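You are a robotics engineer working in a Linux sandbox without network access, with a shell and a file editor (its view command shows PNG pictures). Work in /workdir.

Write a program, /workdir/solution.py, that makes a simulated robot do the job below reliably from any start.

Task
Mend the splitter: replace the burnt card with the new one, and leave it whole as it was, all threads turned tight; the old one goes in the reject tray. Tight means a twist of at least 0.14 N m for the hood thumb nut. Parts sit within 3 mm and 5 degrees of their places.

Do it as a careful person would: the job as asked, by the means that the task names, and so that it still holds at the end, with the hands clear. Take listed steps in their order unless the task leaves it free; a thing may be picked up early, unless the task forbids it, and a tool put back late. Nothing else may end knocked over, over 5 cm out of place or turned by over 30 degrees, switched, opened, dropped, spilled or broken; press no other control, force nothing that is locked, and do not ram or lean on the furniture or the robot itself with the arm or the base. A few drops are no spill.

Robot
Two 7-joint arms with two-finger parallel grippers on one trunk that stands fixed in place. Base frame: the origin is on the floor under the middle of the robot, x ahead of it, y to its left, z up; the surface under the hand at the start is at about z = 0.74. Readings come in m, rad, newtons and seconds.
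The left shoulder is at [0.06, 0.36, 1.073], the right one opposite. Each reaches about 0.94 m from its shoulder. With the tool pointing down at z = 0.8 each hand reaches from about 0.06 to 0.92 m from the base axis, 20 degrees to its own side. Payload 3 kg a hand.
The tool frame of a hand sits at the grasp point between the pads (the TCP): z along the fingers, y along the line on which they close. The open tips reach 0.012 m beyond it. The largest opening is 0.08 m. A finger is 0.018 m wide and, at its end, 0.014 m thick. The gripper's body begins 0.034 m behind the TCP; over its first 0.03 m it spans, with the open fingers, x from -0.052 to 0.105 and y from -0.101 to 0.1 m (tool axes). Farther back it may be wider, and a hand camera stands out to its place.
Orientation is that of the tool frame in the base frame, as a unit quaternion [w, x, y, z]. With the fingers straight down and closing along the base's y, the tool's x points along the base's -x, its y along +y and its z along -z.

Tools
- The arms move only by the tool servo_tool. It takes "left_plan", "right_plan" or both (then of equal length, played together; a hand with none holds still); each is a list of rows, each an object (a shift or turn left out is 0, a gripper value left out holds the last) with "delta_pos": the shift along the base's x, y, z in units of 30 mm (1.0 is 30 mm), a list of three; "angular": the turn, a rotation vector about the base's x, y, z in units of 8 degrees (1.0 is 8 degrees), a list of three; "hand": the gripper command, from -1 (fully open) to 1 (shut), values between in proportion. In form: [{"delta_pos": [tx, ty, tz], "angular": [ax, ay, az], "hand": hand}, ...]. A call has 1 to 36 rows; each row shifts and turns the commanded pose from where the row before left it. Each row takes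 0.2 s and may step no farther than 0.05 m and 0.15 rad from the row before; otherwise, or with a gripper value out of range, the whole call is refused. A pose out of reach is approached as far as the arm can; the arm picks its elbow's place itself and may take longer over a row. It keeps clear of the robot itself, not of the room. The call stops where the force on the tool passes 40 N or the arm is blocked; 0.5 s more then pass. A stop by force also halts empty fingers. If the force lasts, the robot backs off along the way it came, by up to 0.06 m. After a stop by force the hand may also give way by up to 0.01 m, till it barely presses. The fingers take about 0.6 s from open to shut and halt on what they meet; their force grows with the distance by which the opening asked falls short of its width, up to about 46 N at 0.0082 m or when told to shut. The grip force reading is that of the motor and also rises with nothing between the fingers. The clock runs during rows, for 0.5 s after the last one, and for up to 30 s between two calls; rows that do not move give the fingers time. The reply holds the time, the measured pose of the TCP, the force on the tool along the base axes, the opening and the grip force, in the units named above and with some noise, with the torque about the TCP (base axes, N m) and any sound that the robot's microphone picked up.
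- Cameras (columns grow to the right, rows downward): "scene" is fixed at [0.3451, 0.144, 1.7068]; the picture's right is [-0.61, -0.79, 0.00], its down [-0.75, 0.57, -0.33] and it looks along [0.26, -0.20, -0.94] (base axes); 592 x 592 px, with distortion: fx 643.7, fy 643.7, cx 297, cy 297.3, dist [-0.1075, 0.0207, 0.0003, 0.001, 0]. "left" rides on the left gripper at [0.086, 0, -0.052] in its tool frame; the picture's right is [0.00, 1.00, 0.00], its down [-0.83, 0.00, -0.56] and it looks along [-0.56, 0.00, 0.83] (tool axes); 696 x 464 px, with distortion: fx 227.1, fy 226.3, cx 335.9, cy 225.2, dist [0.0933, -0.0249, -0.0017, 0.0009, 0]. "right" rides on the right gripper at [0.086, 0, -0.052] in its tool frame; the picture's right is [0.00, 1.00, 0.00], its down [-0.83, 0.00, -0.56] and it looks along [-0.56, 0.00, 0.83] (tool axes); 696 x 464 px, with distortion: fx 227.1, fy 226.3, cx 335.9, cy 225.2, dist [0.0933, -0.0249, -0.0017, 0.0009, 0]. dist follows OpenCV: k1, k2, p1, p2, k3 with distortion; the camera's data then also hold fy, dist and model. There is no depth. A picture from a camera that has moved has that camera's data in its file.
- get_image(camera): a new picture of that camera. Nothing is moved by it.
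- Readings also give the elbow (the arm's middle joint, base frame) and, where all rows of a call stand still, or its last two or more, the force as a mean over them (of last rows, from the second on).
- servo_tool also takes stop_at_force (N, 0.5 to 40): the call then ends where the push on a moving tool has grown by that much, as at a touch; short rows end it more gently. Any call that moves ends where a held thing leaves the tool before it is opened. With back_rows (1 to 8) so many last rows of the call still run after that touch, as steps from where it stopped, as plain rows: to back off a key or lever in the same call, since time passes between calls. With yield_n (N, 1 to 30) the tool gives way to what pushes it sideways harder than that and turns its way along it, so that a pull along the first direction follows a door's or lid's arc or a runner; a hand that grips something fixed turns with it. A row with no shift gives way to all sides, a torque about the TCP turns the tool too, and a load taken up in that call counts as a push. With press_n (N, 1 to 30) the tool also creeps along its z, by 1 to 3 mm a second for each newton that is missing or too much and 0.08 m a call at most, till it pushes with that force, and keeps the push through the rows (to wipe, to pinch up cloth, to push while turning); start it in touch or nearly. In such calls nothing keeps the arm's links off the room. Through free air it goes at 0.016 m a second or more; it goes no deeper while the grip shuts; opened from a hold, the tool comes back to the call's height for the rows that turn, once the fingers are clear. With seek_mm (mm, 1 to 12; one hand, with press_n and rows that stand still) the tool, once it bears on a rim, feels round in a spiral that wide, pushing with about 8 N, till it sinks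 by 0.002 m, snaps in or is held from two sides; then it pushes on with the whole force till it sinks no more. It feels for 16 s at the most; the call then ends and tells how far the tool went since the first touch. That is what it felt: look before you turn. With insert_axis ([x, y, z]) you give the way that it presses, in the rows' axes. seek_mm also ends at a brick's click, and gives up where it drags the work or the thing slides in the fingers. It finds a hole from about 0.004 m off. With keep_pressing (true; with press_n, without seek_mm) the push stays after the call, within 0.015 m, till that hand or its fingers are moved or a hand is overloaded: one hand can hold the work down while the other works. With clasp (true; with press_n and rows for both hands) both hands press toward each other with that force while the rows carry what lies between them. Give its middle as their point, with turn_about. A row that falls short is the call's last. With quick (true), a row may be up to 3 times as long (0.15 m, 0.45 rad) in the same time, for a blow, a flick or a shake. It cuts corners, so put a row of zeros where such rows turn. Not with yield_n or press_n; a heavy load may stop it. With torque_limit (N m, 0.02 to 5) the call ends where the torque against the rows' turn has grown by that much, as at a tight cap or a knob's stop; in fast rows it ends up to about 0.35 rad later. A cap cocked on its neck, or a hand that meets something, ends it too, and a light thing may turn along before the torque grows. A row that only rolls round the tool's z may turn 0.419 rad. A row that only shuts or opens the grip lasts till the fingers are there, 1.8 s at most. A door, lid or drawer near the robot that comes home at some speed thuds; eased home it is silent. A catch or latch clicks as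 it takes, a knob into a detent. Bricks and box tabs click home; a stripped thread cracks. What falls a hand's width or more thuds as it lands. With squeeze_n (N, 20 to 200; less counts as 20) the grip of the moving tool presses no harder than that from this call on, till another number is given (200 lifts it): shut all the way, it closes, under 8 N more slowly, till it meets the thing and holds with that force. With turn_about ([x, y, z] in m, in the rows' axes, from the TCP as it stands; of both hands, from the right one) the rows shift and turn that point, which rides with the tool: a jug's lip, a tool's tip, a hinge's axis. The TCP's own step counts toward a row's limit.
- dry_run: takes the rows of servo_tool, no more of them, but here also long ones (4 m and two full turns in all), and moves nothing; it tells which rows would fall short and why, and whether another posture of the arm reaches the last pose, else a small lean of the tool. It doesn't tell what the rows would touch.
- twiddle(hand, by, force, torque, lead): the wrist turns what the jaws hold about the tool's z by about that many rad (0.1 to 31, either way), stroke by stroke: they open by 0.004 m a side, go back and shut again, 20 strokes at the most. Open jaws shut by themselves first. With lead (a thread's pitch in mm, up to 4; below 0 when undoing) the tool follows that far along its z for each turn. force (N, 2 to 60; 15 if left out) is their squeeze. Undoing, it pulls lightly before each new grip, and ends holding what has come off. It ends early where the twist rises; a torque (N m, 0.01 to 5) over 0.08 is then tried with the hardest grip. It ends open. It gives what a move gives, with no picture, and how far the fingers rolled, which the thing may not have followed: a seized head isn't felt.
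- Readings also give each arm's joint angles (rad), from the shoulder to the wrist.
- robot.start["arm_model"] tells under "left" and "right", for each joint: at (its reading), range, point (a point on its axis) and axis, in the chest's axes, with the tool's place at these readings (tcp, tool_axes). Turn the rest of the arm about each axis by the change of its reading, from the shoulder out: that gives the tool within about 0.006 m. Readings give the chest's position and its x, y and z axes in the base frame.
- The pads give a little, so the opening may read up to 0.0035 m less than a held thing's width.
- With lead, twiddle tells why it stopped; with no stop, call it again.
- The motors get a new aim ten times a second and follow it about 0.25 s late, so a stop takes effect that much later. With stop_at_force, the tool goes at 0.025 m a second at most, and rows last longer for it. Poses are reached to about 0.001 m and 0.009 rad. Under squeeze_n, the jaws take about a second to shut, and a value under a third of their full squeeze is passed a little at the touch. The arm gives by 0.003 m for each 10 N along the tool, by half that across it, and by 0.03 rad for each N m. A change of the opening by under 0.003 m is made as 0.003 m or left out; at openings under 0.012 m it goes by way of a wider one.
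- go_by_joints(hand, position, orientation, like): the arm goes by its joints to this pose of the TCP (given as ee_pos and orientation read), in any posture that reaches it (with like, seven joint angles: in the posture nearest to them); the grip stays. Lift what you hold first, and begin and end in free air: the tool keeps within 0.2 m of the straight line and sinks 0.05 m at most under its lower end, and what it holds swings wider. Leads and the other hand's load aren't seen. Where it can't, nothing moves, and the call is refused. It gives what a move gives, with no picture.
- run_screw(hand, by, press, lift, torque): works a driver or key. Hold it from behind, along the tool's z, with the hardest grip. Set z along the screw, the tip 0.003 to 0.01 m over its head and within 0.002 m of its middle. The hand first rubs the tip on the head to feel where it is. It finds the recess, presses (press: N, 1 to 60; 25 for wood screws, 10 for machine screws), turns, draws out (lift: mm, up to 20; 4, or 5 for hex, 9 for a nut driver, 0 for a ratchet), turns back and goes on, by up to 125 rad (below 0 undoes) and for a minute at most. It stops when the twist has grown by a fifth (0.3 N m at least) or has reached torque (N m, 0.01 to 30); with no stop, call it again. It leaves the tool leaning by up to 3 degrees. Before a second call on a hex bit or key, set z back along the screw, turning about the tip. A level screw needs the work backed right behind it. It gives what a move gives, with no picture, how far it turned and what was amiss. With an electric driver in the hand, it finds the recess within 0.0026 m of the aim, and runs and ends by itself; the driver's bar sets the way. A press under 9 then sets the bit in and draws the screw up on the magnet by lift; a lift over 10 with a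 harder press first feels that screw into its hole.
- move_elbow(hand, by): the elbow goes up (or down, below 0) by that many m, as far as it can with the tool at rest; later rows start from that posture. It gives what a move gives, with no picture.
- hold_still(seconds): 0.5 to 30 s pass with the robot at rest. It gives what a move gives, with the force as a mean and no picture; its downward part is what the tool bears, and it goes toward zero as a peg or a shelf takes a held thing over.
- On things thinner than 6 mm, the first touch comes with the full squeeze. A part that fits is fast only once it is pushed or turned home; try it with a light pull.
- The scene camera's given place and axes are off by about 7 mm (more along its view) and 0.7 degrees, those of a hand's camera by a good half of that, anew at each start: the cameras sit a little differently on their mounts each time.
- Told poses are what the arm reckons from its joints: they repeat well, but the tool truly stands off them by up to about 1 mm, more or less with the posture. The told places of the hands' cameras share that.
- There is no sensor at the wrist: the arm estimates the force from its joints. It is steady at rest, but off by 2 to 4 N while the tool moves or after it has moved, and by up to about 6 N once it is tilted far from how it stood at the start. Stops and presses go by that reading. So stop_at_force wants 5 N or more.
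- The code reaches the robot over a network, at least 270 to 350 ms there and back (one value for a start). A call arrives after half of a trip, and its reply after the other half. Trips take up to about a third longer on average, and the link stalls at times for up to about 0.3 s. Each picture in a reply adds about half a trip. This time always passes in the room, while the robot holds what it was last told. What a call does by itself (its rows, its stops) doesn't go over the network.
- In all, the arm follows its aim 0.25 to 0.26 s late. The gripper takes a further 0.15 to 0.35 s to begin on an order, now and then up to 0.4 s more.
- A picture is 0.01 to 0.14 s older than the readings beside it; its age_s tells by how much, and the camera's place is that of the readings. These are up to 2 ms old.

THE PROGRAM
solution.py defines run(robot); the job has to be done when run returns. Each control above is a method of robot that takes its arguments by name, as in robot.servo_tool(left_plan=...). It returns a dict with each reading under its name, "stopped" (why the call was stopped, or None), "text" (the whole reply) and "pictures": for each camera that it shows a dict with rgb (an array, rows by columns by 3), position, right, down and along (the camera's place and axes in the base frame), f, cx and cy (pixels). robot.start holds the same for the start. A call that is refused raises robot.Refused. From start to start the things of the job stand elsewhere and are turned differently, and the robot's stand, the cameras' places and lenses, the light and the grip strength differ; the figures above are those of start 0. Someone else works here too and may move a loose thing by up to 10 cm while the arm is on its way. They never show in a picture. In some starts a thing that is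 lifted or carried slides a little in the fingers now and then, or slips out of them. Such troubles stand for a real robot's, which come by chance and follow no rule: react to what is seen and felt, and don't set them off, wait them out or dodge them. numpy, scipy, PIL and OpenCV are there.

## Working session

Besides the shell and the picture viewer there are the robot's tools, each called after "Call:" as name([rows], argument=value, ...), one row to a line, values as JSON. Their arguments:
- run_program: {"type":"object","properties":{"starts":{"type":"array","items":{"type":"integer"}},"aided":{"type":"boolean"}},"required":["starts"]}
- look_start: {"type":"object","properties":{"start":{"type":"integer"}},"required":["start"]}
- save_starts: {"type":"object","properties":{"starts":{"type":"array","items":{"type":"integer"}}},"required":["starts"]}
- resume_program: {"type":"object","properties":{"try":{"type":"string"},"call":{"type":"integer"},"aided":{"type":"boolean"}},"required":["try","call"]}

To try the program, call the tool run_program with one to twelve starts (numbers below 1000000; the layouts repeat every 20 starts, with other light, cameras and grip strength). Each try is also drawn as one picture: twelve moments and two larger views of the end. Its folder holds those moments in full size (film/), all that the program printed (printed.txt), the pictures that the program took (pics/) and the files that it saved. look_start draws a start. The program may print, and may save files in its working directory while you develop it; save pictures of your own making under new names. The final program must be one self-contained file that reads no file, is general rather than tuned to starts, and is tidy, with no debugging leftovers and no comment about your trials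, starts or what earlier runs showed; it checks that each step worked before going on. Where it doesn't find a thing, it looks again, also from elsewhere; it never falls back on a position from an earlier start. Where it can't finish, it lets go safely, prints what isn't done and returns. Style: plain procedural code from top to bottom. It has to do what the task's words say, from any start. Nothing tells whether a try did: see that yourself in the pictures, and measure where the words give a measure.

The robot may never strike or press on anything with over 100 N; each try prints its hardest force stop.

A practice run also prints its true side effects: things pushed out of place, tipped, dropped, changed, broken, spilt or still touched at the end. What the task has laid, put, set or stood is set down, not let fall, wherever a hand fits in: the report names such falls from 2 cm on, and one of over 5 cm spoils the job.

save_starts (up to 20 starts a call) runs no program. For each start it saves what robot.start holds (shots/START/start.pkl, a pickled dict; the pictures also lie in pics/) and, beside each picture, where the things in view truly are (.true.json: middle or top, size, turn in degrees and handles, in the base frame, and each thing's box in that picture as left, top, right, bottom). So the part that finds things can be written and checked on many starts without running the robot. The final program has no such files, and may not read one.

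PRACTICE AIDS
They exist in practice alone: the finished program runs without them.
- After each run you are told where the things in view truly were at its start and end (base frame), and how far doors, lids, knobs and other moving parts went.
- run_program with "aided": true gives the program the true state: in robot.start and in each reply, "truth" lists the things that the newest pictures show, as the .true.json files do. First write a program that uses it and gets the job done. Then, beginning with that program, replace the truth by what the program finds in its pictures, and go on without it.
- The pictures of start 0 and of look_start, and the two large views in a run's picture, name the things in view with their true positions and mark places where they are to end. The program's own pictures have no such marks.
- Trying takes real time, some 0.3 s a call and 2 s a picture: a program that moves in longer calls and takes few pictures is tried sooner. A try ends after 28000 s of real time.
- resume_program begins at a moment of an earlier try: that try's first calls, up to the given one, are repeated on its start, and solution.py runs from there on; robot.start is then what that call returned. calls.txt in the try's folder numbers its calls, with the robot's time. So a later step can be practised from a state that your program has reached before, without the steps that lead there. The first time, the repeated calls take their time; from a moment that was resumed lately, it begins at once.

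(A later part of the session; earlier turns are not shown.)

View /workdir/tmp/a.png

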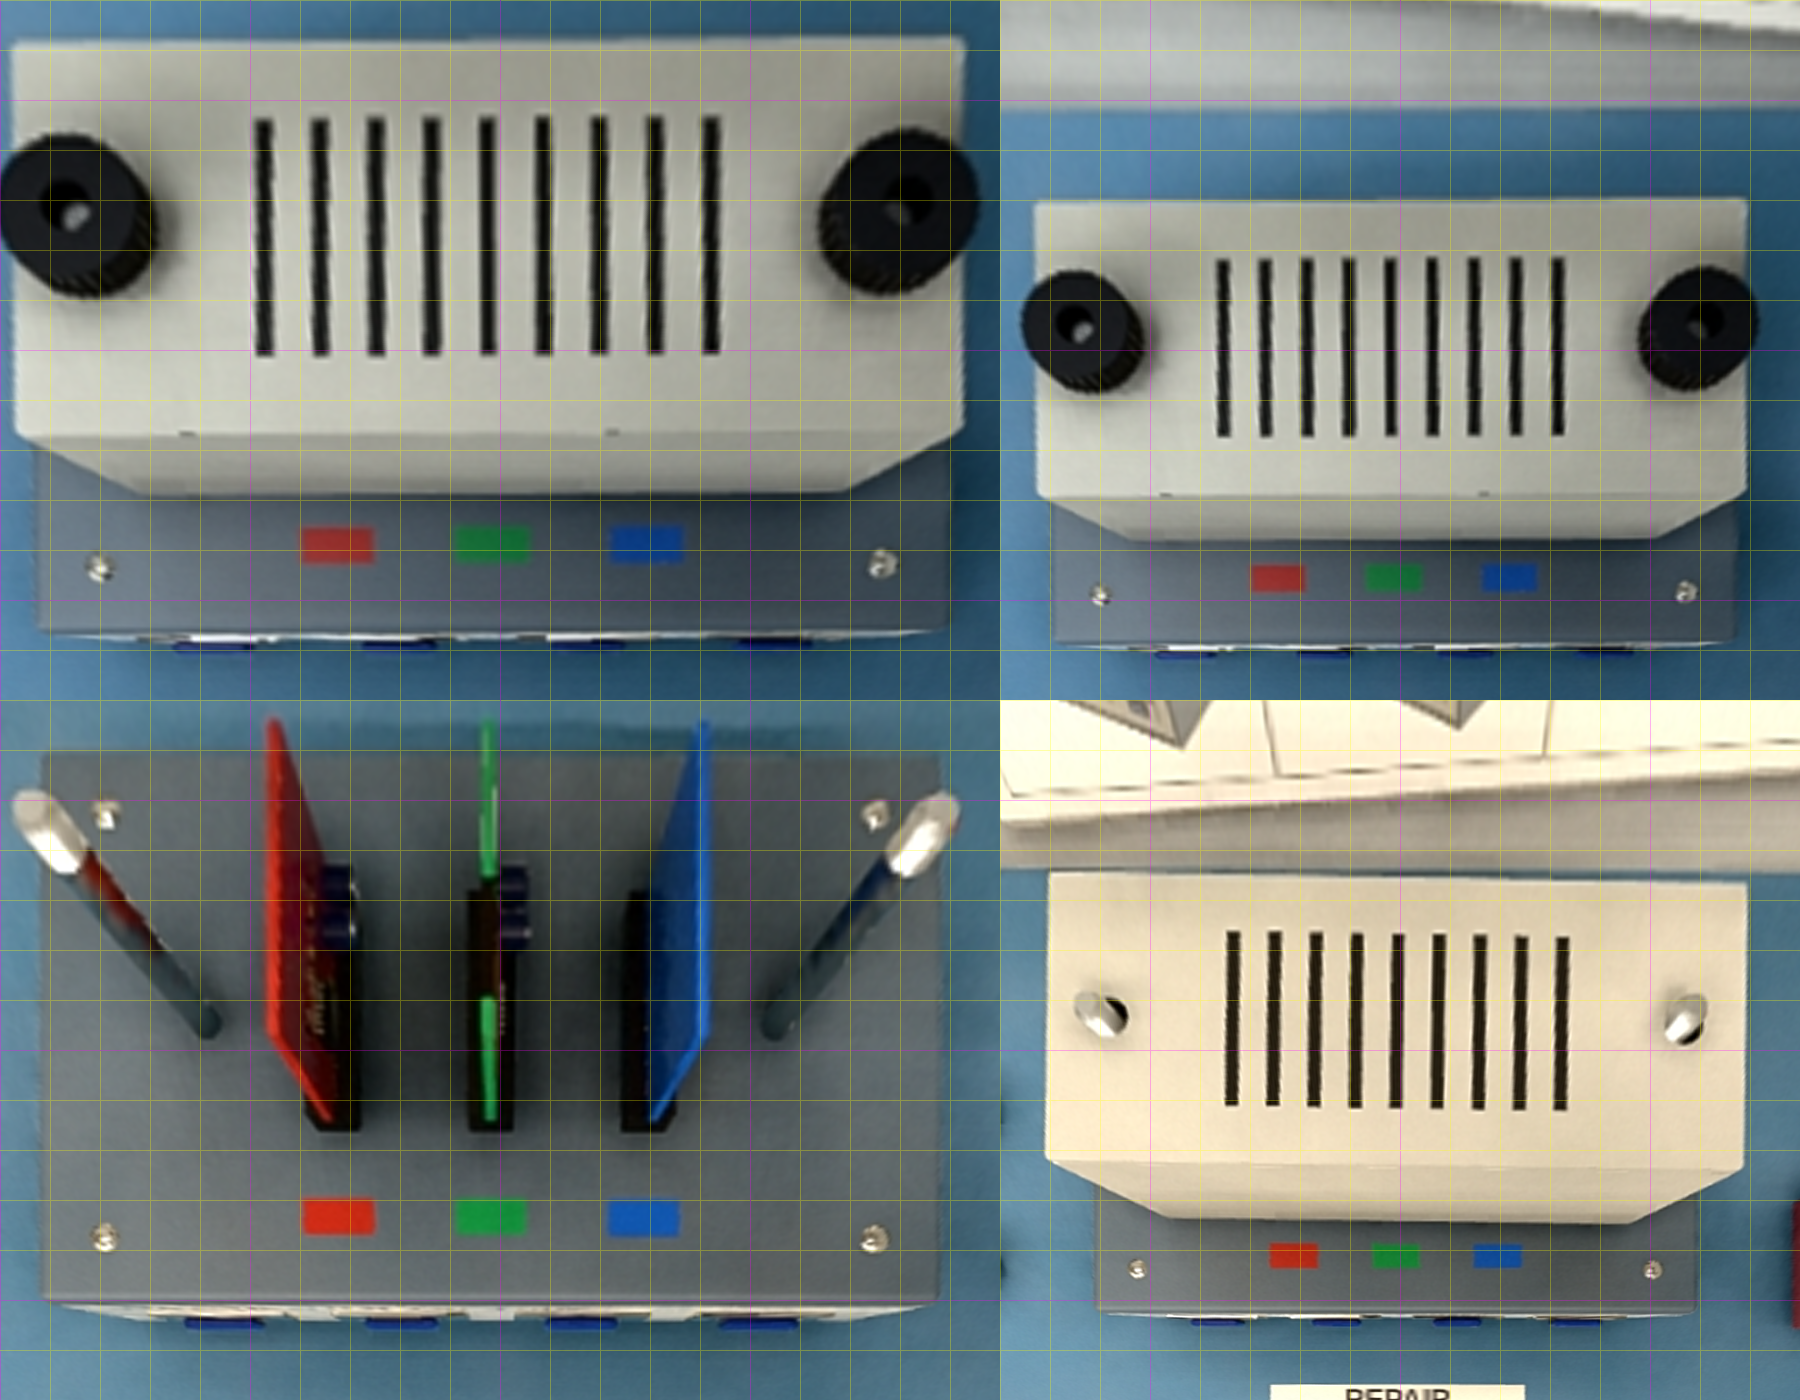

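```bash
cd /workdir; cat > dev/base.py <<'EOF'
import os, pickle, time
import numpy as np, cv2
from scipy.spatial.transform import Rotation as Rot

DOWN = np.array([[-1.,0,0],[0,1,0],[0,0,-1]])
S = {}; AIM={}
def rz(a): return Rot.from_rotvec([0,0,a]).as_matrix()
def ry(a): return Rot.from_rotvec([0,a,0]).as_matrix()
def rx(a): return Rot.from_rotvec([a,0,0]).as_matrix()
def yaw(a): return rz(np.radians(a))@DOWN
def pose(h):
    r=S['last']; q=r[h+'_orientation']
    return np.array(r[h+'_ee_pos']), Rot.from_quat([q[1],q[2],q[3],q[0]]).as_matrix()
def note(r,tag=''):
    if 'left_ee_pos' in r: S['last']=r
    return r
def extra(r): return [l[:110] for l in r['text'].split('\n') if not l.startswith(('left_','right_','chest','time','left j','right j','stops so far'))]
def show(h,tag=''):
    r=S['last']; p,R=pose(h)
    print(f"[{tag}] t={r['time']:.1f} p={np.round(p*1000,1)} rv={np.round(np.degrees(Rot.from_matrix(R@DOWN.T).as_rotvec()),1)} F={r[h+'_force']} Mz={r[h+'_moment'][2]} w={r[h+'_grip_width']} g={r[h+'_grasp_force']} {extra(r) or ''}")
def hv(w): return float(np.clip(1-2*w/0.08,-1,1))
def sync(h): AIM[h]=[*pose(h),1]
def row(d=(0,0,0),a=(0,0,0),w=None):
    r={'delta_pos':(np.array(d)/0.03).tolist(),'angular':(np.array(a)/np.radians(8)).tolist()}
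    if w is not None: r['hand']=hv(w)
    return r
def rows(h,rs,**kw):
    r=note(S['robot'].servo_tool(**{h+'_plan':rs},**kw))
    if r['stopped'] or 'press_n' in kw or 'yield_n' in kw: sync(h)
    else:
        for x in rs:
            AIM[h][0]=AIM[h][0]+np.array(x['delta_pos'])*0.03
            AIM[h][1]=Rot.from_rotvec(np.array(x['angular'])*np.radians(8)).as_matrix()@AIM[h][1]
    return r
def move(h,p=None,R=None,w=None,step=0.04,tail=0,**kw):
    p0,R0,_=AIM[h]
    p=p0 if p is None else np.array(p,float)
    R=R0 if R is None else R
    d=p-p0; rv=Rot.from_matrix(R@R0.T).as_rotvec()
    n=int(max(1,np.ceil(np.linalg.norm(d)/step),np.ceil(np.linalg.norm(rv)/0.14)))
    r=rows(h,[row(d/n,rv/n,w) for _ in range(n)]+[row() for _ in range(tail)],**kw)
    if not r['stopped'] and np.linalg.norm(d)>0.01 and not kw:
        AIM[h][2]=min(AIM[h][2]+1,8); k=1/AIM[h][2]; pm,Rm=pose(h)
        AIM[h][0]=AIM[h][0]+k*(pm-AIM[h][0])
        AIM[h][1]=Rot.from_rotvec(k*Rot.from_matrix(Rm@AIM[h][1].T).as_rotvec()).as_matrix()@AIM[h][1]
    return r
def grip(h,w,**kw): return rows(h,[row(w=w)],**kw)
def snap(c,tag):
    r=S['robot'].get_image(camera=c)
    d=dict(r['pictures'][c]); d['truth']=r.get('truth'); d['cam']=c
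    if c!='scene': d['tool']=pose(c); d['w']=S['last'][c+'_grip_width']
    pickle.dump(d,open(f'snap_{tag}.pkl','wb'))
    return d
def begin(robot):
    S['robot']=robot; S['last']=robot.start; sync('left'); sync('right')
def truth(name,r=None):
    r=r or S['robot'].start
    return [x for x in r['truth'] if x['name']==name and 'centre' in x]
def tr(d,*names):
    for t in d['truth']:
        if any(n==t['name'] for n in names) and 'centre' in t: print('     T',t['name'],t['centre'],t['yaw'],t['tilt'],t['foot_top_z'])
def tw(h,**kw):
    r=note(S['robot'].twiddle(hand=h,**kw)); sync(h); show(h,'tw'); return r
EOF
cat > dev/e6.py <<'EOF'
def run(robot):
    begin(robot)
    H=np.array([0.615,0.07,0.821])
    h='left'
    move(h,[H[0],H[1]+0.03,0.92],yaw(0))
    move(h,[H[0]-0.05,H[1]+0.30,0.98],yaw(-90))
    h='right'
    move(h,[H[0],H[1],0.90],yaw(0),w=0.014)
    move(h,[H[0],H[1],0.86],yaw(0))
    move(h,[H[0],H[1],0.838],yaw(0),step=0.005,stop_at_force=8); show(h)
    grip(h,0); show(h)
    move(h,[H[0],H[1],0.85],step=0.003); show(h)
    move(h,[H[0],H[1],0.91],yaw(0),step=0.02)
    T=np.array([0.655,-0.185,0.755])
    # lay down tilted
    R=rx(np.radians(25))@yaw(0)
    move(h,[T[0],T[1],0.91],yaw(0))
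    move(h,[T[0],T[1]+0.003,0.81],R); show(h)
    r=move(h,[T[0],T[1]+0.003,0.785],step=0.004,stop_at_force=5); show(h)
    grip(h,0.02); d=snap(h,'c5'); tr(d,'burnt card')
    move(h,AIM[h][0]+[0,-0.018,-0.016],step=0.004,stop_at_force=6); show(h); d=snap(h,'c5b'); tr(d,'burnt card')
    grip(h,0.04); show(h); d=snap(h,'c5c'); tr(d,'burnt card')
    move(h,[T[0],T[1],0.90],yaw(0)); d=snap(h,'c6'); tr(d,'burnt card')
    C=H+[-0.035,-0.160,0]
    move(h,[C[0],C[1],0.83],yaw(0),w=0.014)
    move(h,[C[0],C[1],0.797],yaw(0),step=0.005,stop_at_force=8); show(h)
    grip(h,0); snap(h,'n2')
    move(h,[C[0],C[1],0.91],yaw(0),step=0.02)
    move(h,[H[0],H[1],0.90],yaw(0)); show(h); d=snap(h,'n4'); tr(d,'card')
    move('left',[H[0],H[1]+0.19,0.90],yaw(-90)); show('left'); snap('left','side1')
    move('left',[H[0],H[1]+0.21,0.86],yaw(-90)); show('left'); snap('left','side2')
    move(h,[H[0],H[1],0.853],yaw(0),step=0.02); show(h); snap('left','side3')
    r=move(h,[H[0],H[1],0.835],yaw(0),step=0.002,stop_at_force=8); show(h)
    for f in (10,16,22,28):
        r=rows(h,[row()]*6,press_n=f); show(h,f'press{f}')
        d=snap(h,'n6'); print([t['foot_top_z'] for t in truth('card',d) if abs(t['centre'][1]-0.068)<0.005])
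    grip(h,0.014); show(h)
    move(h,[H[0],H[1],0.90],yaw(0),step=0.02); d=snap(h,'n7'); tr(d,'card')
    move(h,[0.5,-0.25,1.0],yaw(0))
    h='left'
    move(h,[0.5,0.2,0.93],yaw(-90)); d=snap(h,'hd'); tr(d,'card hood')
    t=truth('card hood',d)[0]; P=t['centre']
    move(h,[P[0],P[1],0.85],yaw(t['yaw']),w=0.08); snap(h,'hd1')
    move(h,[P[0],P[1],0.78],step=0.02); show(h)
    grip(h,0); show(h)
    move(h,[P[0],P[1],0.905]); 
    move(h,[H[0],H[1],0.905],yaw(-90)); d=snap(h,'hd2'); tr(d,'card hood'); show(h)
    move(h,[H[0],H[1],0.85],step=0.01,stop_at_force=8); show(h); d=snap(h,'hd3'); tr(d,'card hood')
    move(h,[H[0],H[1],0.83],step=0.003,stop_at_force=8); show(h); d=snap(h,'hd4'); tr(d,'card hood')
    grip(h,0.08)
    move(h,[H[0],H[1],0.92]); d=snap(h,'hd5'); tr(d,'card hood')
    move(h,[H[0],H[1]+0.16,0.92],yaw(-90)); d=snap(h,'nt0'); tr(d,'hood thumb nut')
    P=sorted(truth('hood thumb nut',d),key=lambda t:t['centre'][0])[0]['centre']
    move(h,[P[0],P[1],0.80],yaw(-90),w=0.034); snap(h,'nt1')
    move(h,[P[0],P[1],0.7645],step=0.01,stop_at_force=8); show(h)
    grip(h,0); show(h); snap(h,'nt2')
    move(h,[P[0],P[1],0.89])
    N=H+[0,0.056,0]
    move(h,[N[0],N[1],0.89],yaw(0)); d=snap(h,'nt3'); tr(d,'hood thumb nut')
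    move(h,[N[0],N[1],0.872]); d=snap(h,'nt4'); show(h)
    move(h,[N[0],N[1],0.86],step=0.002,stop_at_force=5); show(h); d=snap(h,'nt5'); tr(d,'hood thumb nut')
    rows(h,[row(a=[0,0,-0.3])]*10,press_n=4); show(h,'turn'); d=snap(h,'nt6'); tr(d,'hood thumb nut')
    p=AIM[h][0].copy()
    move(h,p+[0,0,0.004],step=0.001,stop_at_force=6); show(h,'pull'); d=snap(h,'nt7'); tr(d,'hood thumb nut')
EOF
cat dev/base.py dev/e6.py > solution.py
```

```text
(no output)
```

Call:
resume_program(try="004_start0", call=56, aided=true)

```text
start 0: the program ran to its end; ended at 529 s after 79 calls; force stops 0; side effects: vs nut0 is still touched; picture: runs/007_start0/film.png
truly, at the start (base frame, m): card hood middle [0.615, 0.07, 0.821], turned -90.0 degrees; card middle [0.58, -0.093, 0.777], turned -90.0 degrees; hood thumb nut middle [0.615, 0.126, 0.852], turned -90.0 degrees; hood thumb nut middle [0.615, 0.014, 0.852], turned -90.0 degrees; reject tray top [0.655, -0.185, 0.755], turned -90.0 degrees; splitter chassis middle [0.613, 0.07, 0.802], turned -90.0 degrees; reject tray middle [0.655, -0.185, 0.762], turned -90.0 degrees; repair board middle [0.625, 0.07, 0.751], turned -90.0 degrees
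truly, at the end (base frame, m): card hood middle [0.461, 0.193, 0.766], turned -86.0 degrees; card middle [0.616, 0.098, 0.819], turned -90.0 degrees; card middle [0.616, 0.068, 0.819], turned -90.0 degrees; card middle [0.616, 0.038, 0.818], turned -90.0 degrees; hood thumb nut middle [0.616, 0.126, 0.857], turned -1.0 degrees; hood thumb nut middle [0.64, 0.228, 0.756], turned 88.0 degrees; burnt card middle [0.654, -0.183, 0.757], turned 8.0 degrees; reject tray top [0.655, -0.185, 0.755], turned -90.0 degrees; splitter chassis middle [0.614, 0.07, 0.802], turned -90.0 degrees; repair board middle [0.625, 0.07, 0.751], turned -90.0 degrees; splitter leaflet middle [0.864, 0.023, 0.873], turned -86.0 degrees; reject tray middle [0.655, -0.185, 0.762], turned -90.0 degrees
hood [0.448, 0.192, 0.766] -86.0 0 [0.74, 0.792]
[] t=487.8 p=[448.1 191.2 779.8] rv=[  0.    0.1 -86.3] F=[-1.3, 0.8, 1.1] Mz=0.08 w=0.08 g=0.1 
[] t=489.8 p=[448.  191.4 779.8] rv=[  0.1   0.1 -86.3] F=[-0.5, 0.6, 1.9] Mz=0.07 w=0.0559 g=45.6 
     T card hood [0.461, 0.193, 0.766] -86.0 0 [0.74, 0.792]
[] t=493.5 p=[615.4  70.6 904.4] rv=[ -0.1   0.1 -89.8] F=[-0.9, 0.9, 0.9] Mz=-0.07 w=0.0 g=32.4 
[] t=497.5 p=[614.8  70.3 852.1] rv=[ -0.1  -0.1 -89.9] F=[-0.8, 0.3, 1.6] Mz=-0.08 w=0.0 g=31.4 ['stopped in row 6 (left hand): the force on the tool changed by as much as was asked; the commanded pose now li']
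     T card hood [0.461, 0.193, 0.766] -86.0 0 [0.74, 0.792]
[] t=499.5 p=[614.7  70.2 852. ] rv=[ -0.1  -0.1 -89.9] F=[-1.0, 0.3, 1.0] Mz=-0.12 w=0.0 g=31.6 ['stopped in row 3 (left hand): the force on the tool changed by as much as was asked; the commanded pose now li']
     T card hood [0.461, 0.193, 0.766] -86.0 0 [0.74, 0.792]
     T card hood [0.461, 0.193, 0.766] -86.0 0 [0.74, 0.792]
     T hood thumb nut [0.576, 0.229, 0.756] 84.0 0 [0.751, 0.762]
     T hood thumb nut [0.64, 0.228, 0.756] 88.0 0 [0.751, 0.762]
[] t=510.5 p=[576.  229.2 764.2] rv=[  0.4   0.  -89.9] F=[-0.3, 1.0, 1.0] Mz=-0.09 w=0.034 g=0.0 
[] t=512.0 p=[575.9 229.2 764.1] rv=[  0.4   0.  -89.9] F=[-0.3, 0.8, 0.9] Mz=-0.11 w=0.0189 g=45.9 
     T hood thumb nut [0.616, 0.126, 0.882] 172.0 0 [0.877, 0.888]
     T hood thumb nut [0.64, 0.228, 0.756] 88.0 0 [0.751, 0.762]
[] t=519.3 p=[615.6 125.7 872.3] rv=[0. 0. 0.] F=[-0.6, 0.4, 0.9] Mz=-0.01 w=0.0189 g=46.0 
[] t=522.0 p=[615.5 126.8 865.1] rv=[0.  0.1 0. ] F=[-0.6, -0.6, 0.3] Mz=-0.02 w=0.0189 g=46.2 ['stopped in row 6 (left hand): the force on the tool changed by as much as was asked; the commanded pose now li']
     T hood thumb nut [0.616, 0.127, 0.858] 171.0 0 [0.852, 0.863]
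     T hood thumb nut [0.64, 0.228, 0.756] 88.0 0 [0.751, 0.762]
[turn] t=525.5 p=[615.2 126.6 864.7] rv=[   0.3   -0.2 -172.3] F=[-4.7, 2.6, 4.2] Mz=-0.03 w=0.0189 g=45.6 
     T hood thumb nut [0.616, 0.126, 0.857] -1.0 0 [0.852, 0.863]
     T hood thumb nut [0.64, 0.228, 0.756] 88.0 0 [0.751, 0.762]
[pull] t=528.1 p=[615.3 126.6 864.7] rv=[   0.3   -0.2 -172.3] F=[-2.1, 0.3, -0.7] Mz=0.0 w=0.0189 g=46.1 ['stopped in row 5 (left hand): the force on the tool changed by as much as was asked; the commanded pose now li']
     T hood thumb nut [0.616, 0.126, 0.857] -1.0 0 [0.852, 0.863]
     T hood thumb nut [0.64, 0.228, 0.756] 88.0 0 [0.751, 0.762]
```

```bash
cd /workdir; cat runs/007*/printed.txt | cut -c1-230
```

```text
[] t=424.1 p=[615.   68.8 837.3] rv=[0.  0.2 0.2] F=[1.7, -0.5, 0.2] Mz=0.06 w=0.0143 g=0.1 
[] t=425.6 p=[614.7  69.2 837.5] rv=[-0.1 -0.1  0.2] F=[0.2, -0.6, -0.7] Mz=0.02 w=0.0007 g=46.2 ['heard: pop']
[] t=427.2 p=[614.7  69.1 849.7] rv=[-0.1 -0.1  0.2] F=[0.6, -1.1, -2.5] Mz=-0.03 w=0.0007 g=45.8 
[] t=433.0 p=[ 655.2 -182.7  809.7] rv=[24.7  0.  -0.1] F=[-0.4, 0.9, -1.6] Mz=0.04 w=0.0007 g=46.1 
[] t=434.9 p=[ 654.2 -182.4  799.7] rv=[24.8  0.  -0.1] F=[0.2, 1.1, -0.7] Mz=0.16 w=0.0007 g=45.5 ['stopped in row 4 (right hand): the force on the tool changed by as much as was asked; the commanded pose now l']
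     T burnt card [0.654, -0.176, 0.77] -90.0 38 [0.751, 0.79]
[] t=439.4 p=[ 654.5 -200.8  783.4] rv=[24.8  0.  -0.1] F=[-0.4, 2.9, 0.1] Mz=0.1 w=0.0196 g=0.1 
     T burnt card [0.653, -0.183, 0.757] 8.0 92 [0.75, 0.765]
[] t=441.5 p=[ 654.5 -200.6  783.4] rv=[24.8  0.  -0.1] F=[-0.4, 3.1, 0.0] Mz=0.1 w=0.0396 g=0.0 
     T burnt card [0.653, -0.183, 0.757] 8.0 92 [0.75, 0.765]
     T burnt card [0.653, -0.183, 0.757] 8.0 92 [0.75, 0.765]
[] t=448.4 p=[580.  -90.3 797.6] rv=[0.  0.1 0. ] F=[0.9, 0.5, -1.4] Mz=-0.06 w=0.0136 g=0.1 
[] t=454.4 p=[614.8  69.4 900.3] rv=[-0.1  0.1 -0.1] F=[0.7, -1.2, -1.7] Mz=0.01 w=0.0007 g=45.8 
     T card [0.615, 0.097, 0.819] -90.0 0 [0.797, 0.84]
     T card [0.615, 0.067, 0.88] -90.0 0 [0.859, 0.902]
     T card [0.615, 0.038, 0.818] -90.0 0 [0.797, 0.84]
[] t=456.6 p=[614.6 258.9 900. ] rv=[  0.1   0.1 -90.2] F=[-1.3, 1.1, -0.8] Mz=-0.06 w=0.08 g=0.1 
[] t=458.5 p=[614.8 279.3 859.9] rv=[ -0.1  -0.1 -90.1] F=[-0.6, -0.4, 0.3] Mz=-0.12 w=0.08 g=0.1 
[] t=460.4 p=[614.9  69.6 853.7] rv=[0. 0. 0.] F=[-0.1, 0.3, -0.6] Mz=0.03 w=0.0007 g=46.7 
[] t=464.1 p=[614.9  69.3 839.6] rv=[0.  0.1 0. ] F=[0.0, -0.3, 0.4] Mz=0.06 w=0.0007 g=46.1 ['stopped in row 10 (right hand): the force on the tool changed by as much as was asked; the commanded pose now ']
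[press10] t=466.1 p=[615.1  70.4 839.4] rv=[ 0.   0.1 -0.1] F=[-3.9, -3.1, 11.0] Mz=0.04 w=0.0007 g=46.1 
[[0.798, 0.841]]
[press16] t=468.8 p=[615.   70.4 839.3] rv=[ 0.1 -0.1  0. ] F=[-3.7, -2.9, 15.7] Mz=0.08 w=0.0007 g=46.1 
[[0.798, 0.841]]
[press22] t=471.4 p=[615.1  70.1 838.3] rv=[0.1 0.  0. ] F=[-8.5, -6.8, 21.8] Mz=0.07 w=0.0007 g=46.1 ['heard: snap']
[[0.797, 0.84]]
[press28] t=474.0 p=[615.2  70.2 838.2] rv=[ 0.1 -0.1  0. ] F=[-10.8, -8.8, 27.2] Mz=0.08 w=0.0007 g=46.0 
[[0.797, 0.84]]
[] t=476.8 p=[615.3  69.9 838.2] rv=[0. 0. 0.] F=[-0.1, -0.1, 0.3] Mz=0.13 w=0.0138 g=0.0 
     T card [0.615, 0.098, 0.819] -90.0 0 [0.797, 0.84]
     T card [0.615, 0.068, 0.819] -90.0 0 [0.797, 0.84]
     T card [0.616, 0.038, 0.818] -90.0 0 [0.797, 0.84]
     T card hood [0.448, 0.192, 0.766] -86.0 0 [0.74, 0.792]
[] t=487.8 p=[448.1 191.2 779.8] rv=[  0.    0.1 -86.3] F=[-1.3, 0.8, 1.1] Mz=0.08 w=0.08 g=0.1 
[] t=489.8 p=[448.  191.4 779.8] rv=[  0.1   0.1 -86.3] F=[-0.5, 0.6, 1.9] Mz=0.07 w=0.0559 g=45.6 
     T card hood [0.461, 0.193, 0.766] -86.0 0 [0.74, 0.792]
[] t=493.5 p=[615.4  70.6 904.4] rv=[ -0.1   0.1 -89.8] F=[-0.9, 0.9, 0.9] Mz=-0.07 w=0.0 g=32.4 
[] t=497.5 p=[614.8  70.3 852.1] rv=[ -0.1  -0.1 -89.9] F=[-0.8, 0.3, 1.6] Mz=-0.08 w=0.0 g=31.4 ['stopped in row 6 (left hand): the force on the tool changed by as much as was asked; the commanded pose now li']
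     T card hood [0.461, 0.193, 0.766] -86.0 0 [0.74, 0.792]
[] t=499.5 p=[614.7  70.2 852. ] rv=[ -0.1  -0.1 -89.9] F=[-1.0, 0.3, 1.0] Mz=-0.12 w=0.0 g=31.6 ['stopped in row 3 (left hand): the force on the tool changed by as much as was asked; the commanded pose now li']
     T card hood [0.461, 0.193, 0.766] -86.0 0 [0.74, 0.792]
     T card hood [0.461, 0.193, 0.766] -86.0 0 [0.74, 0.792]
     T hood thumb nut [0.576, 0.229, 0.756] 84.0 0 [0.751, 0.762]
     T hood thumb nut [0.64, 0.228, 0.756] 88.0 0 [0.751, 0.762]
[] t=510.5 p=[576.  229.2 764.2] rv=[  0.4   0.  -89.9] F=[-0.3, 1.0, 1.0] Mz=-0.09 w=0.034 g=0.0 
[] t=512.0 p=[575.9 229.2 764.1] rv=[  0.4   0.  -89.9] F=[-0.3, 0.8, 0.9] Mz=-0.11 w=0.0189 g=45.9 
     T hood thumb nut [0.616, 0.126, 0.882] 172.0 0 [0.877, 0.888]
     T hood thumb nut [0.64, 0.228, 0.756] 88.0 0 [0.751, 0.762]
[] t=519.3 p=[615.6 125.7 872.3] rv=[0. 0. 0.] F=[-0.6, 0.4, 0.9] Mz=-0.01 w=0.0189 g=46.0 
[] t=522.0 p=[615.5 126.8 865.1] rv=[0.  0.1 0. ] F=[-0.6, -0.6, 0.3] Mz=-0.02 w=0.0189 g=46.2 ['stopped in row 6 (left hand): the force on the tool changed by as much as was asked; the commanded pose now li']
     T hood thumb nut [0.616, 0.127, 0.858] 171.0 0 [0.852, 0.863]
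     T hood thumb nut [0.64, 0.228, 0.756] 88.0 0 [0.751, 0.762]
[turn] t=525.5 p=[615.2 126.6 864.7] rv=[   0.3   -0.2 -172.3] F=[-4.7, 2.6, 4.2] Mz=-0.03 w=0.0189 g=45.6 
     T hood thumb nut [0.616, 0.126, 0.857] -1.0 0 [0.852, 0.863]
     T hood thumb nut [0.64, 0.228, 0.756] 88.0 0 [0.751, 0.762]
[pull] t=528.1 p=[615.3 126.6 864.7] rv=[   0.3   -0.2 -172.3] F=[-2.1, 0.3, -0.7] Mz=0.0 w=0.0189 g=46.1 ['stopped in row 5 (left hand): the force on the tool changed by as much as was asked; the commanded pose now li']
     T hood thumb nut [0.616, 0.126, 0.857] -1.0 0 [0.852, 0.863]
     T hood thumb nut [0.64, 0.228, 0.756] 88.0 0 [0.751, 0.762]
```

```bash
cd /workdir; python3 dev/mont.py runs/007_start0/snap_{side1,side2,side3,hd1,hd2,nt4}.pkl -s 1.0 -c 3; cat runs/007_start0/calls.txt | sed -n '100,112p'
```

```text
100 479.0 s get_image
101 481.8 s servo_tool
102 483.5 s servo_tool
103 483.9 s get_image
104 485.5 s servo_tool
105 486.0 s get_image
106 487.8 s servo_tool
107 489.8 s servo_tool
108 491.5 s servo_tool
109 493.5 s servo_tool
110 493.9 s get_image
111 497.5 s servo_tool
112 497.9 s get_image
```

View /workdir/tmp/m.png

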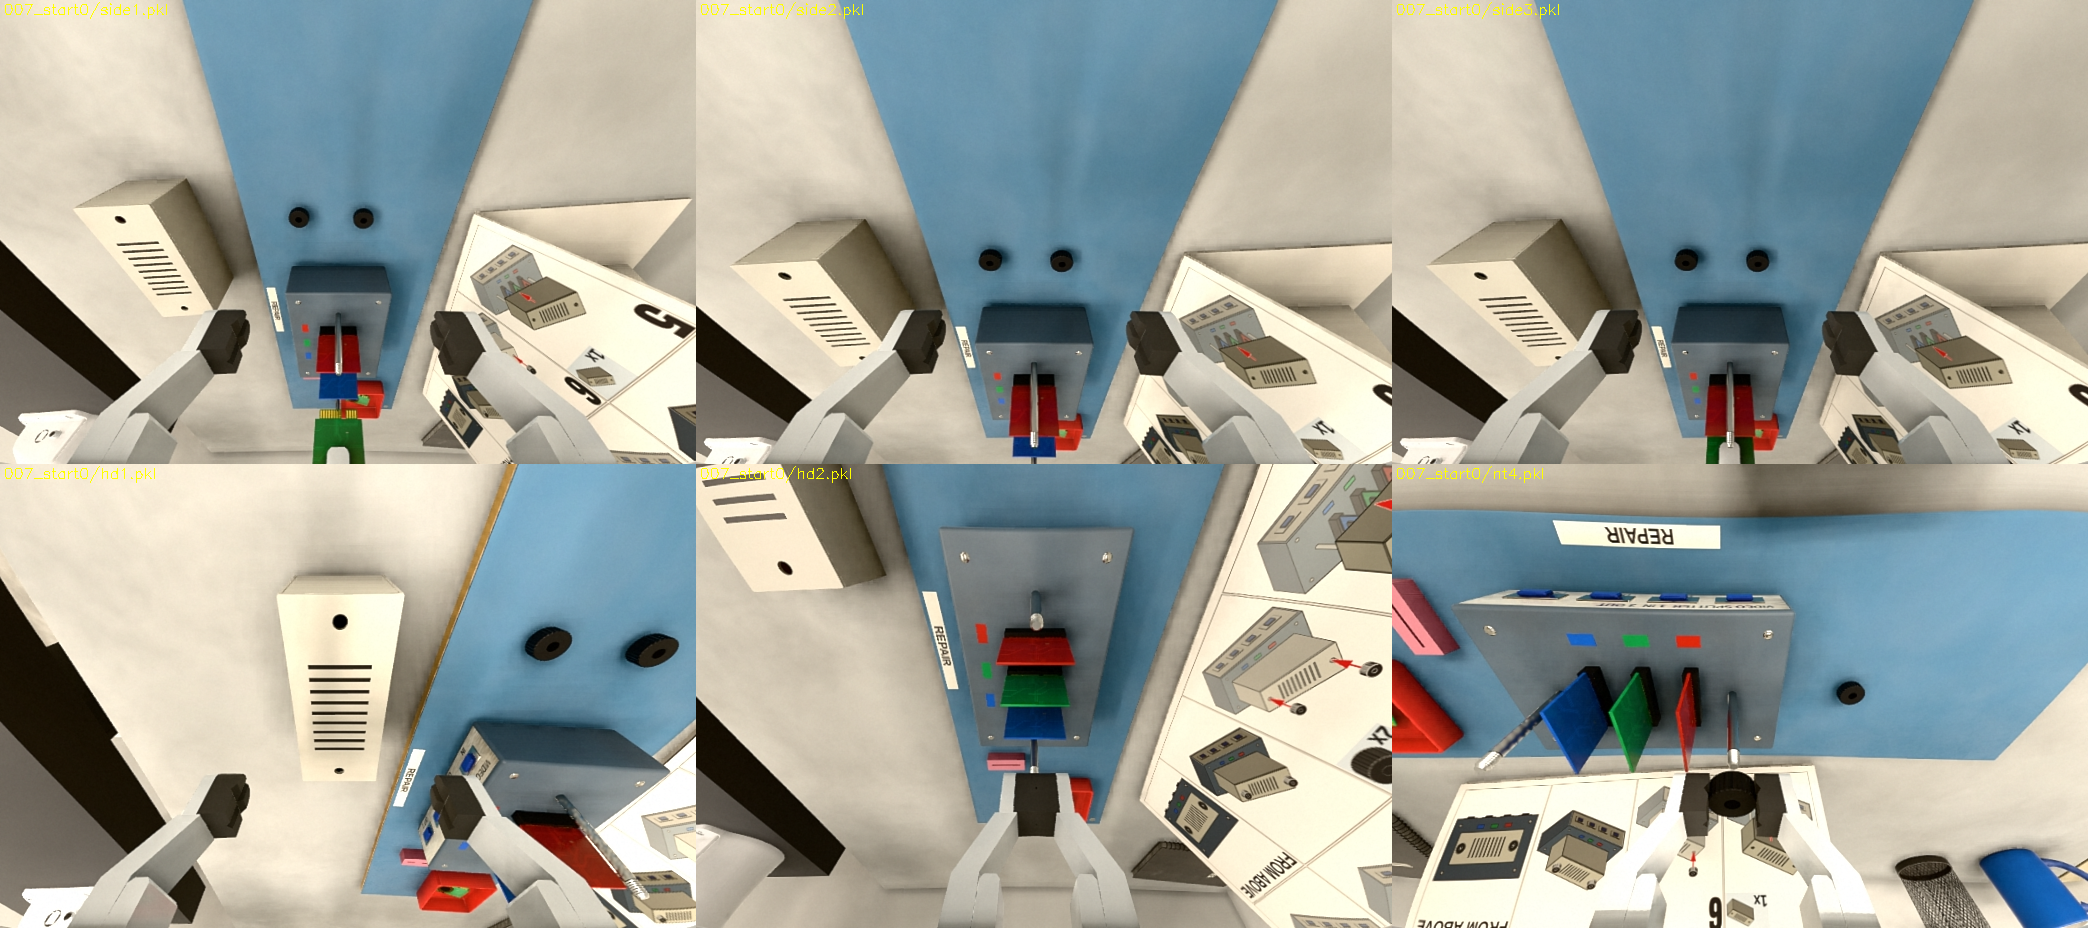

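View /workdir/runs/007_start0/film.png

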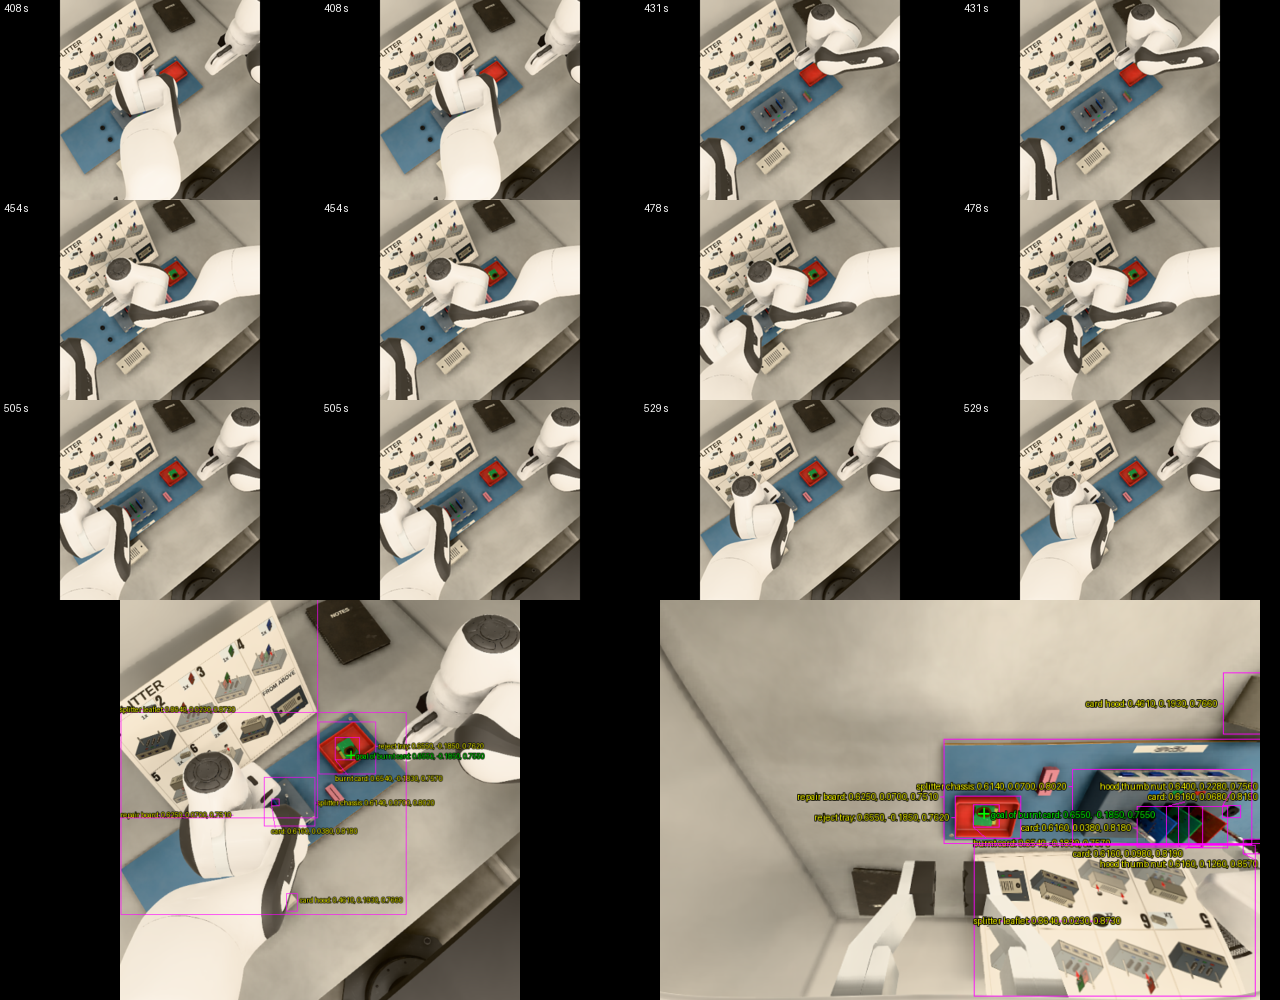

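```bash
cd /workdir; cat > dev/e7.py <<'EOF'
def run(robot):
    begin(robot)
    h='left'
    show(h)
    p,R=pose(h)
    r=move(h,p+[0,0,0.125]); show(h); print(r['stopped'])
    d=snap(h,'a'); tr(d,'card hood')
    r=move(h,[0.615,0.07,0.905],yaw(-90)); show(h); print(r['stopped'])
    d=snap(h,'b'); tr(d,'card hood')
EOF
cat dev/base.py dev/e7.py > solution.py
```

```text
(no output)
```

```bash
cd /workdir; cat > dev/e8.py <<'EOF'
CNT=[0]
def look(h,tag,*names):
    CNT[0]+=1
    d=snap(h,f'{CNT[0]:02d}_{tag}'); tr(d,*names); return d
def near(d,name,p):
    ts=truth(name,d)
    return min(ts,key=lambda t:np.linalg.norm(np.array(t['centre'])-p)) if ts else None
def mv(h,*a,**k):
    r=move(h,*a,**k)
    if extra(r) and not 'changed by as much' in str(r['stopped']): show(h,'EVENT'); print('   ',r['stopped'])
    return r
def held(h,lo): return S['last'][h+'_grip_width']>lo
def inhand(h,tag,name):
    d=look(h,tag); p,R=pose(h); t=near(d,name,p)
    if t: print('   inhand',tag,np.round(R.T@(np.array(t['centre'])-p)*1000,1),t['yaw'],t['tilt'],'w',S['last'][h+'_grip_width'],t['centre'])
    else: print('   inhand',tag,'not seen')
    return d,t
def touch(h,z,f=5):
    p=AIM[h][0]; r=mv(h,[p[0],p[1],z],step=0.004,stop_at_force=f); show(h,'touch'); return r
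def pick_nut(h,P):
    for i in range(3):
        mv(h,[P[0],P[1]-0.03,0.885],yaw(-90),w=0.036); d=look(h,'nutfar','hood thumb nut')
        t=near(d,'hood thumb nut',P); P=np.array(t['centre'])
        mv(h,[P[0],P[1],P[2]+0.04]); d=look(h,'nutnear')
        t=near(d,'hood thumb nut',P); P=np.array(t['centre'])
        mv(h,[P[0],P[1],P[2]+0.0085],step=0.015); grip(h,0); inhand(h,'nutgrip','hood thumb nut')
        mv(h,[P[0],P[1],0.88])
        if held(h,0.01): return True
def run(robot):
    begin(robot)
    H=np.array(truth('card hood')[0]['centre']); H[2]=0
    h='left'
    for yw,dx,dy,z in [(0,0.03,0,0.93),(55,0,0,0.90),(-90,0,-0.01,0.9),(-160,-0.01,0,0.92)]:
        mv(h,H+[dx,dy,z],yaw(yw)); d=look(h,'cal')
    H=np.array(truth('card hood',d)[0]['centre']); H[2]=0
    parks=[H+[-0.06,0.17,0.756],H+[-0.06,0.24,0.756]]
    for sg,P in zip((1,-1),parks):
        N=H+[0,0.056*sg,0]
        mv(h,N+[0,0,0.89],yaw(-90),w=0.034); look(h,'overnut')
        mv(h,N+[0,0,0.868]); touch(h,0.855)
        mv(h,N+[0,0,0.8605])
        for i in range(4):
            r=tw(h,by=-31,force=20,torque=0.4,lead=-1.0)
            if r[h+'_grip_width']<0.0215: break
        p,R=pose(h)
        mv(h,p+[0,0,0.012]); inhand(h,'nutoff','hood thumb nut')
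        if not held(h,0.01): print('LOST'); look('scene','lost','hood thumb nut'); return
        mv(h,[P[0],P[1],0.885],yaw(-90)); mv(h,[P[0],P[1],0.785]); inhand(h,'nutdown','hood thumb nut')
        if not held(h,0.01): print('LOST'); look('scene','lost','hood thumb nut'); return
        touch(h,0.758); grip(h,0.034); mv(h,[P[0],P[1],0.89])
    K=H+[0.02,0.24,0]
    for i in range(3):
        mv(h,H+[0,0,0.89],yaw(-90),w=0.08); look(h,'overhood')
        mv(h,H+[0,0,0.835],step=0.02); grip(h,0); inhand(h,'hoodgrip','card hood')
        mv(h,H+[0,0,0.902],step=0.015); inhand(h,'hoodup','card hood')
        if held(h,0.05): break
    mv(h,K+[0,0,0.902]); mv(h,K+[0,0,0.803]); inhand(h,'hooddown','card hood')
    if not held(h,0.05): print('LOST'); look('scene','lost','card hood')
    else: touch(h,0.78,6)
    grip(h,0.08); mv(h,K+[0,0,0.92])
    mv(h,H+[0,0,0.90]); look(h,'cards')
    mv(h,H+[-0.05,0.3,0.98])
    h='right'
    for yw,dx,dy,z in [(0,0.03,0,0.92),(-55,0,0,0.90),(90,0,0.01,0.9),(150,-0.01,0,0.92)]:
        mv(h,H+[dx,dy,z],yaw(yw)); d=look(h,'rcal'); show(h)
    mv(h,H+[0,0,0.9],yaw(0),w=0.014)
    mv(h,H+[0,0,0.862]); look(h,'overburnt')
    mv(h,H+[0,0,0.838],step=0.005,stop_at_force=8); grip(h,0); show(h); inhand(h,'burntgrip','burnt card')
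    mv(h,H+[0,0,0.85],step=0.003); mv(h,H+[0,0,0.905],step=0.02); inhand(h,'burntup','burnt card')
    mv(h,H+[0.03,-0.22,0.905]); d,t=inhand(h,'tray','burnt card'); tr(d,'reject tray')
    t=truth('reject tray',d)[0]; T=np.array(t['centre']); T[2]=0
    a=(t['yaw']+90+90)%180-90
    R=rz(np.radians(a))@rx(np.radians(25))@DOWN
    mv(h,T+[0,0,0.88],R); mv(h,T+[0,0,0.81]); inhand(h,'burntdown','burnt card')
    touch(h,0.785); grip(h,0.02)
    mv(h,AIM[h][0]+rz(np.radians(a))@[0,-0.018,-0.014],step=0.004,stop_at_force=6)
    mv(h,AIM[h][0]+[0,0,0.05]); mv(h,T+[0,0,0.88],yaw(0)); look(h,'intray','burnt card','reject tray')
    C=H+[-0.035,-0.160,0]
    mv(h,C+[0.0,-0.05,0.87],yaw(0),w=0.014); look(h,'newside')
    mv(h,C+[0,0,0.83]); look(h,'newover')
    mv(h,C+[0,0,0.797],step=0.005,stop_at_force=8); grip(h,0); inhand(h,'newgrip','card')
    mv(h,C+[0,0,0.905],step=0.02); inhand(h,'newup','card')
    mv(h,H+[0,0,0.905]); inhand(h,'newhover','card')
    if not held(h,0.0003): print('LOST'); look('scene','lost','card'); return
    mv('left',H+[0,0.19,0.93],rx(np.radians(-20))@yaw(-90)); look('left','side')
    mv(h,H+[0,0,0.856],step=0.02); inhand(h,'newlow','card')
    touch(h,0.835,8)
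    for i in range(8):
        F=np.array(S['last'][h+'_force'])
        r=rows(h,[row([F[0]*0.0001-0.0002,F[1]*0.0001-0.00015,-0.0015]),row(),row()]); show(h,'press')
        if 'snap' in r['text'] or r[h+'_force'][2]>28: break
    grip(h,0.014); show(h); mv(h,H+[0,0,0.89],step=0.02); look(h,'seated','card')
    mv(h,H+[-0.1,-0.33,1.0])
    h='left'
    for i in range(3):
        mv(h,K+[0,0,0.9],yaw(-90),w=0.08); d=look(h,'hoodfar','card hood')
        t=truth('card hood',d)[0]; P=np.array(t['centre'])
        mv(h,P+[0,0,0.07],yaw((t['yaw']+180)%180-180)); look(h,'hoodnear')
        mv(h,P+[0,0,0.014],step=0.02); grip(h,0); inhand(h,'hoodgrip','card hood')
        mv(h,[P[0],P[1],0.902]); 
        if held(h,0.05): break
    mv(h,H+[0.04,0,0.902],yaw(-90)); d,t=inhand(h,'hoodhover','card hood'); tr(d,'splitter chassis')
    if not held(h,0.05): print('LOST'); look('scene','lost','card hood'); return
    H=np.array(truth('splitter chassis',d)[0]['centre'])+[0.002,0,0]; H[2]=0
    off=np.array(t['centre'])-pose(h)[0]; off[2]=0
    mv(h,H-off+[0,0,0.902]); mv(h,H-off+[0,0,0.85],step=0.01,stop_at_force=8); inhand(h,'hoodlow','card hood')
    touch(h,0.828,8); grip(h,0.08); mv(h,H+[0,0,0.9]); look(h,'hoodon','card hood')
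    for sg,P in zip((1,-1),parks):
        N=H+[0,0.056*sg,0]
        pick_nut(h,P)
        mv(h,N+[0,0,0.88],yaw(-90)); d,t=inhand(h,'nuthover','hood thumb nut')
        if not held(h,0.01): print('LOST'); look('scene','lost','hood thumb nut'); return
        touch(h,0.858); inhand(h,'nuton','hood thumb nut')
        rows(h,[row(a=[0,0,-0.3])]*7,press_n=4); show(h,'turn')
        for i in range(4):
            r=tw(h,by=31,force=20,torque=0.2,lead=1.0); inhand(h,'tw','hood thumb nut')
            if r['stopped']: print(r['stopped']); break
        mv(h,AIM[h][0]+[0,0,0.03]); mv(h,N+[0,0,0.9],yaw(-90))
    mv(h,H+[0.03,0,0.93],yaw(0)); look(h,'end','hood thumb nut','card hood')
EOF
cat dev/base.py dev/e8.py > solution.py
```

```text
(no output)
```

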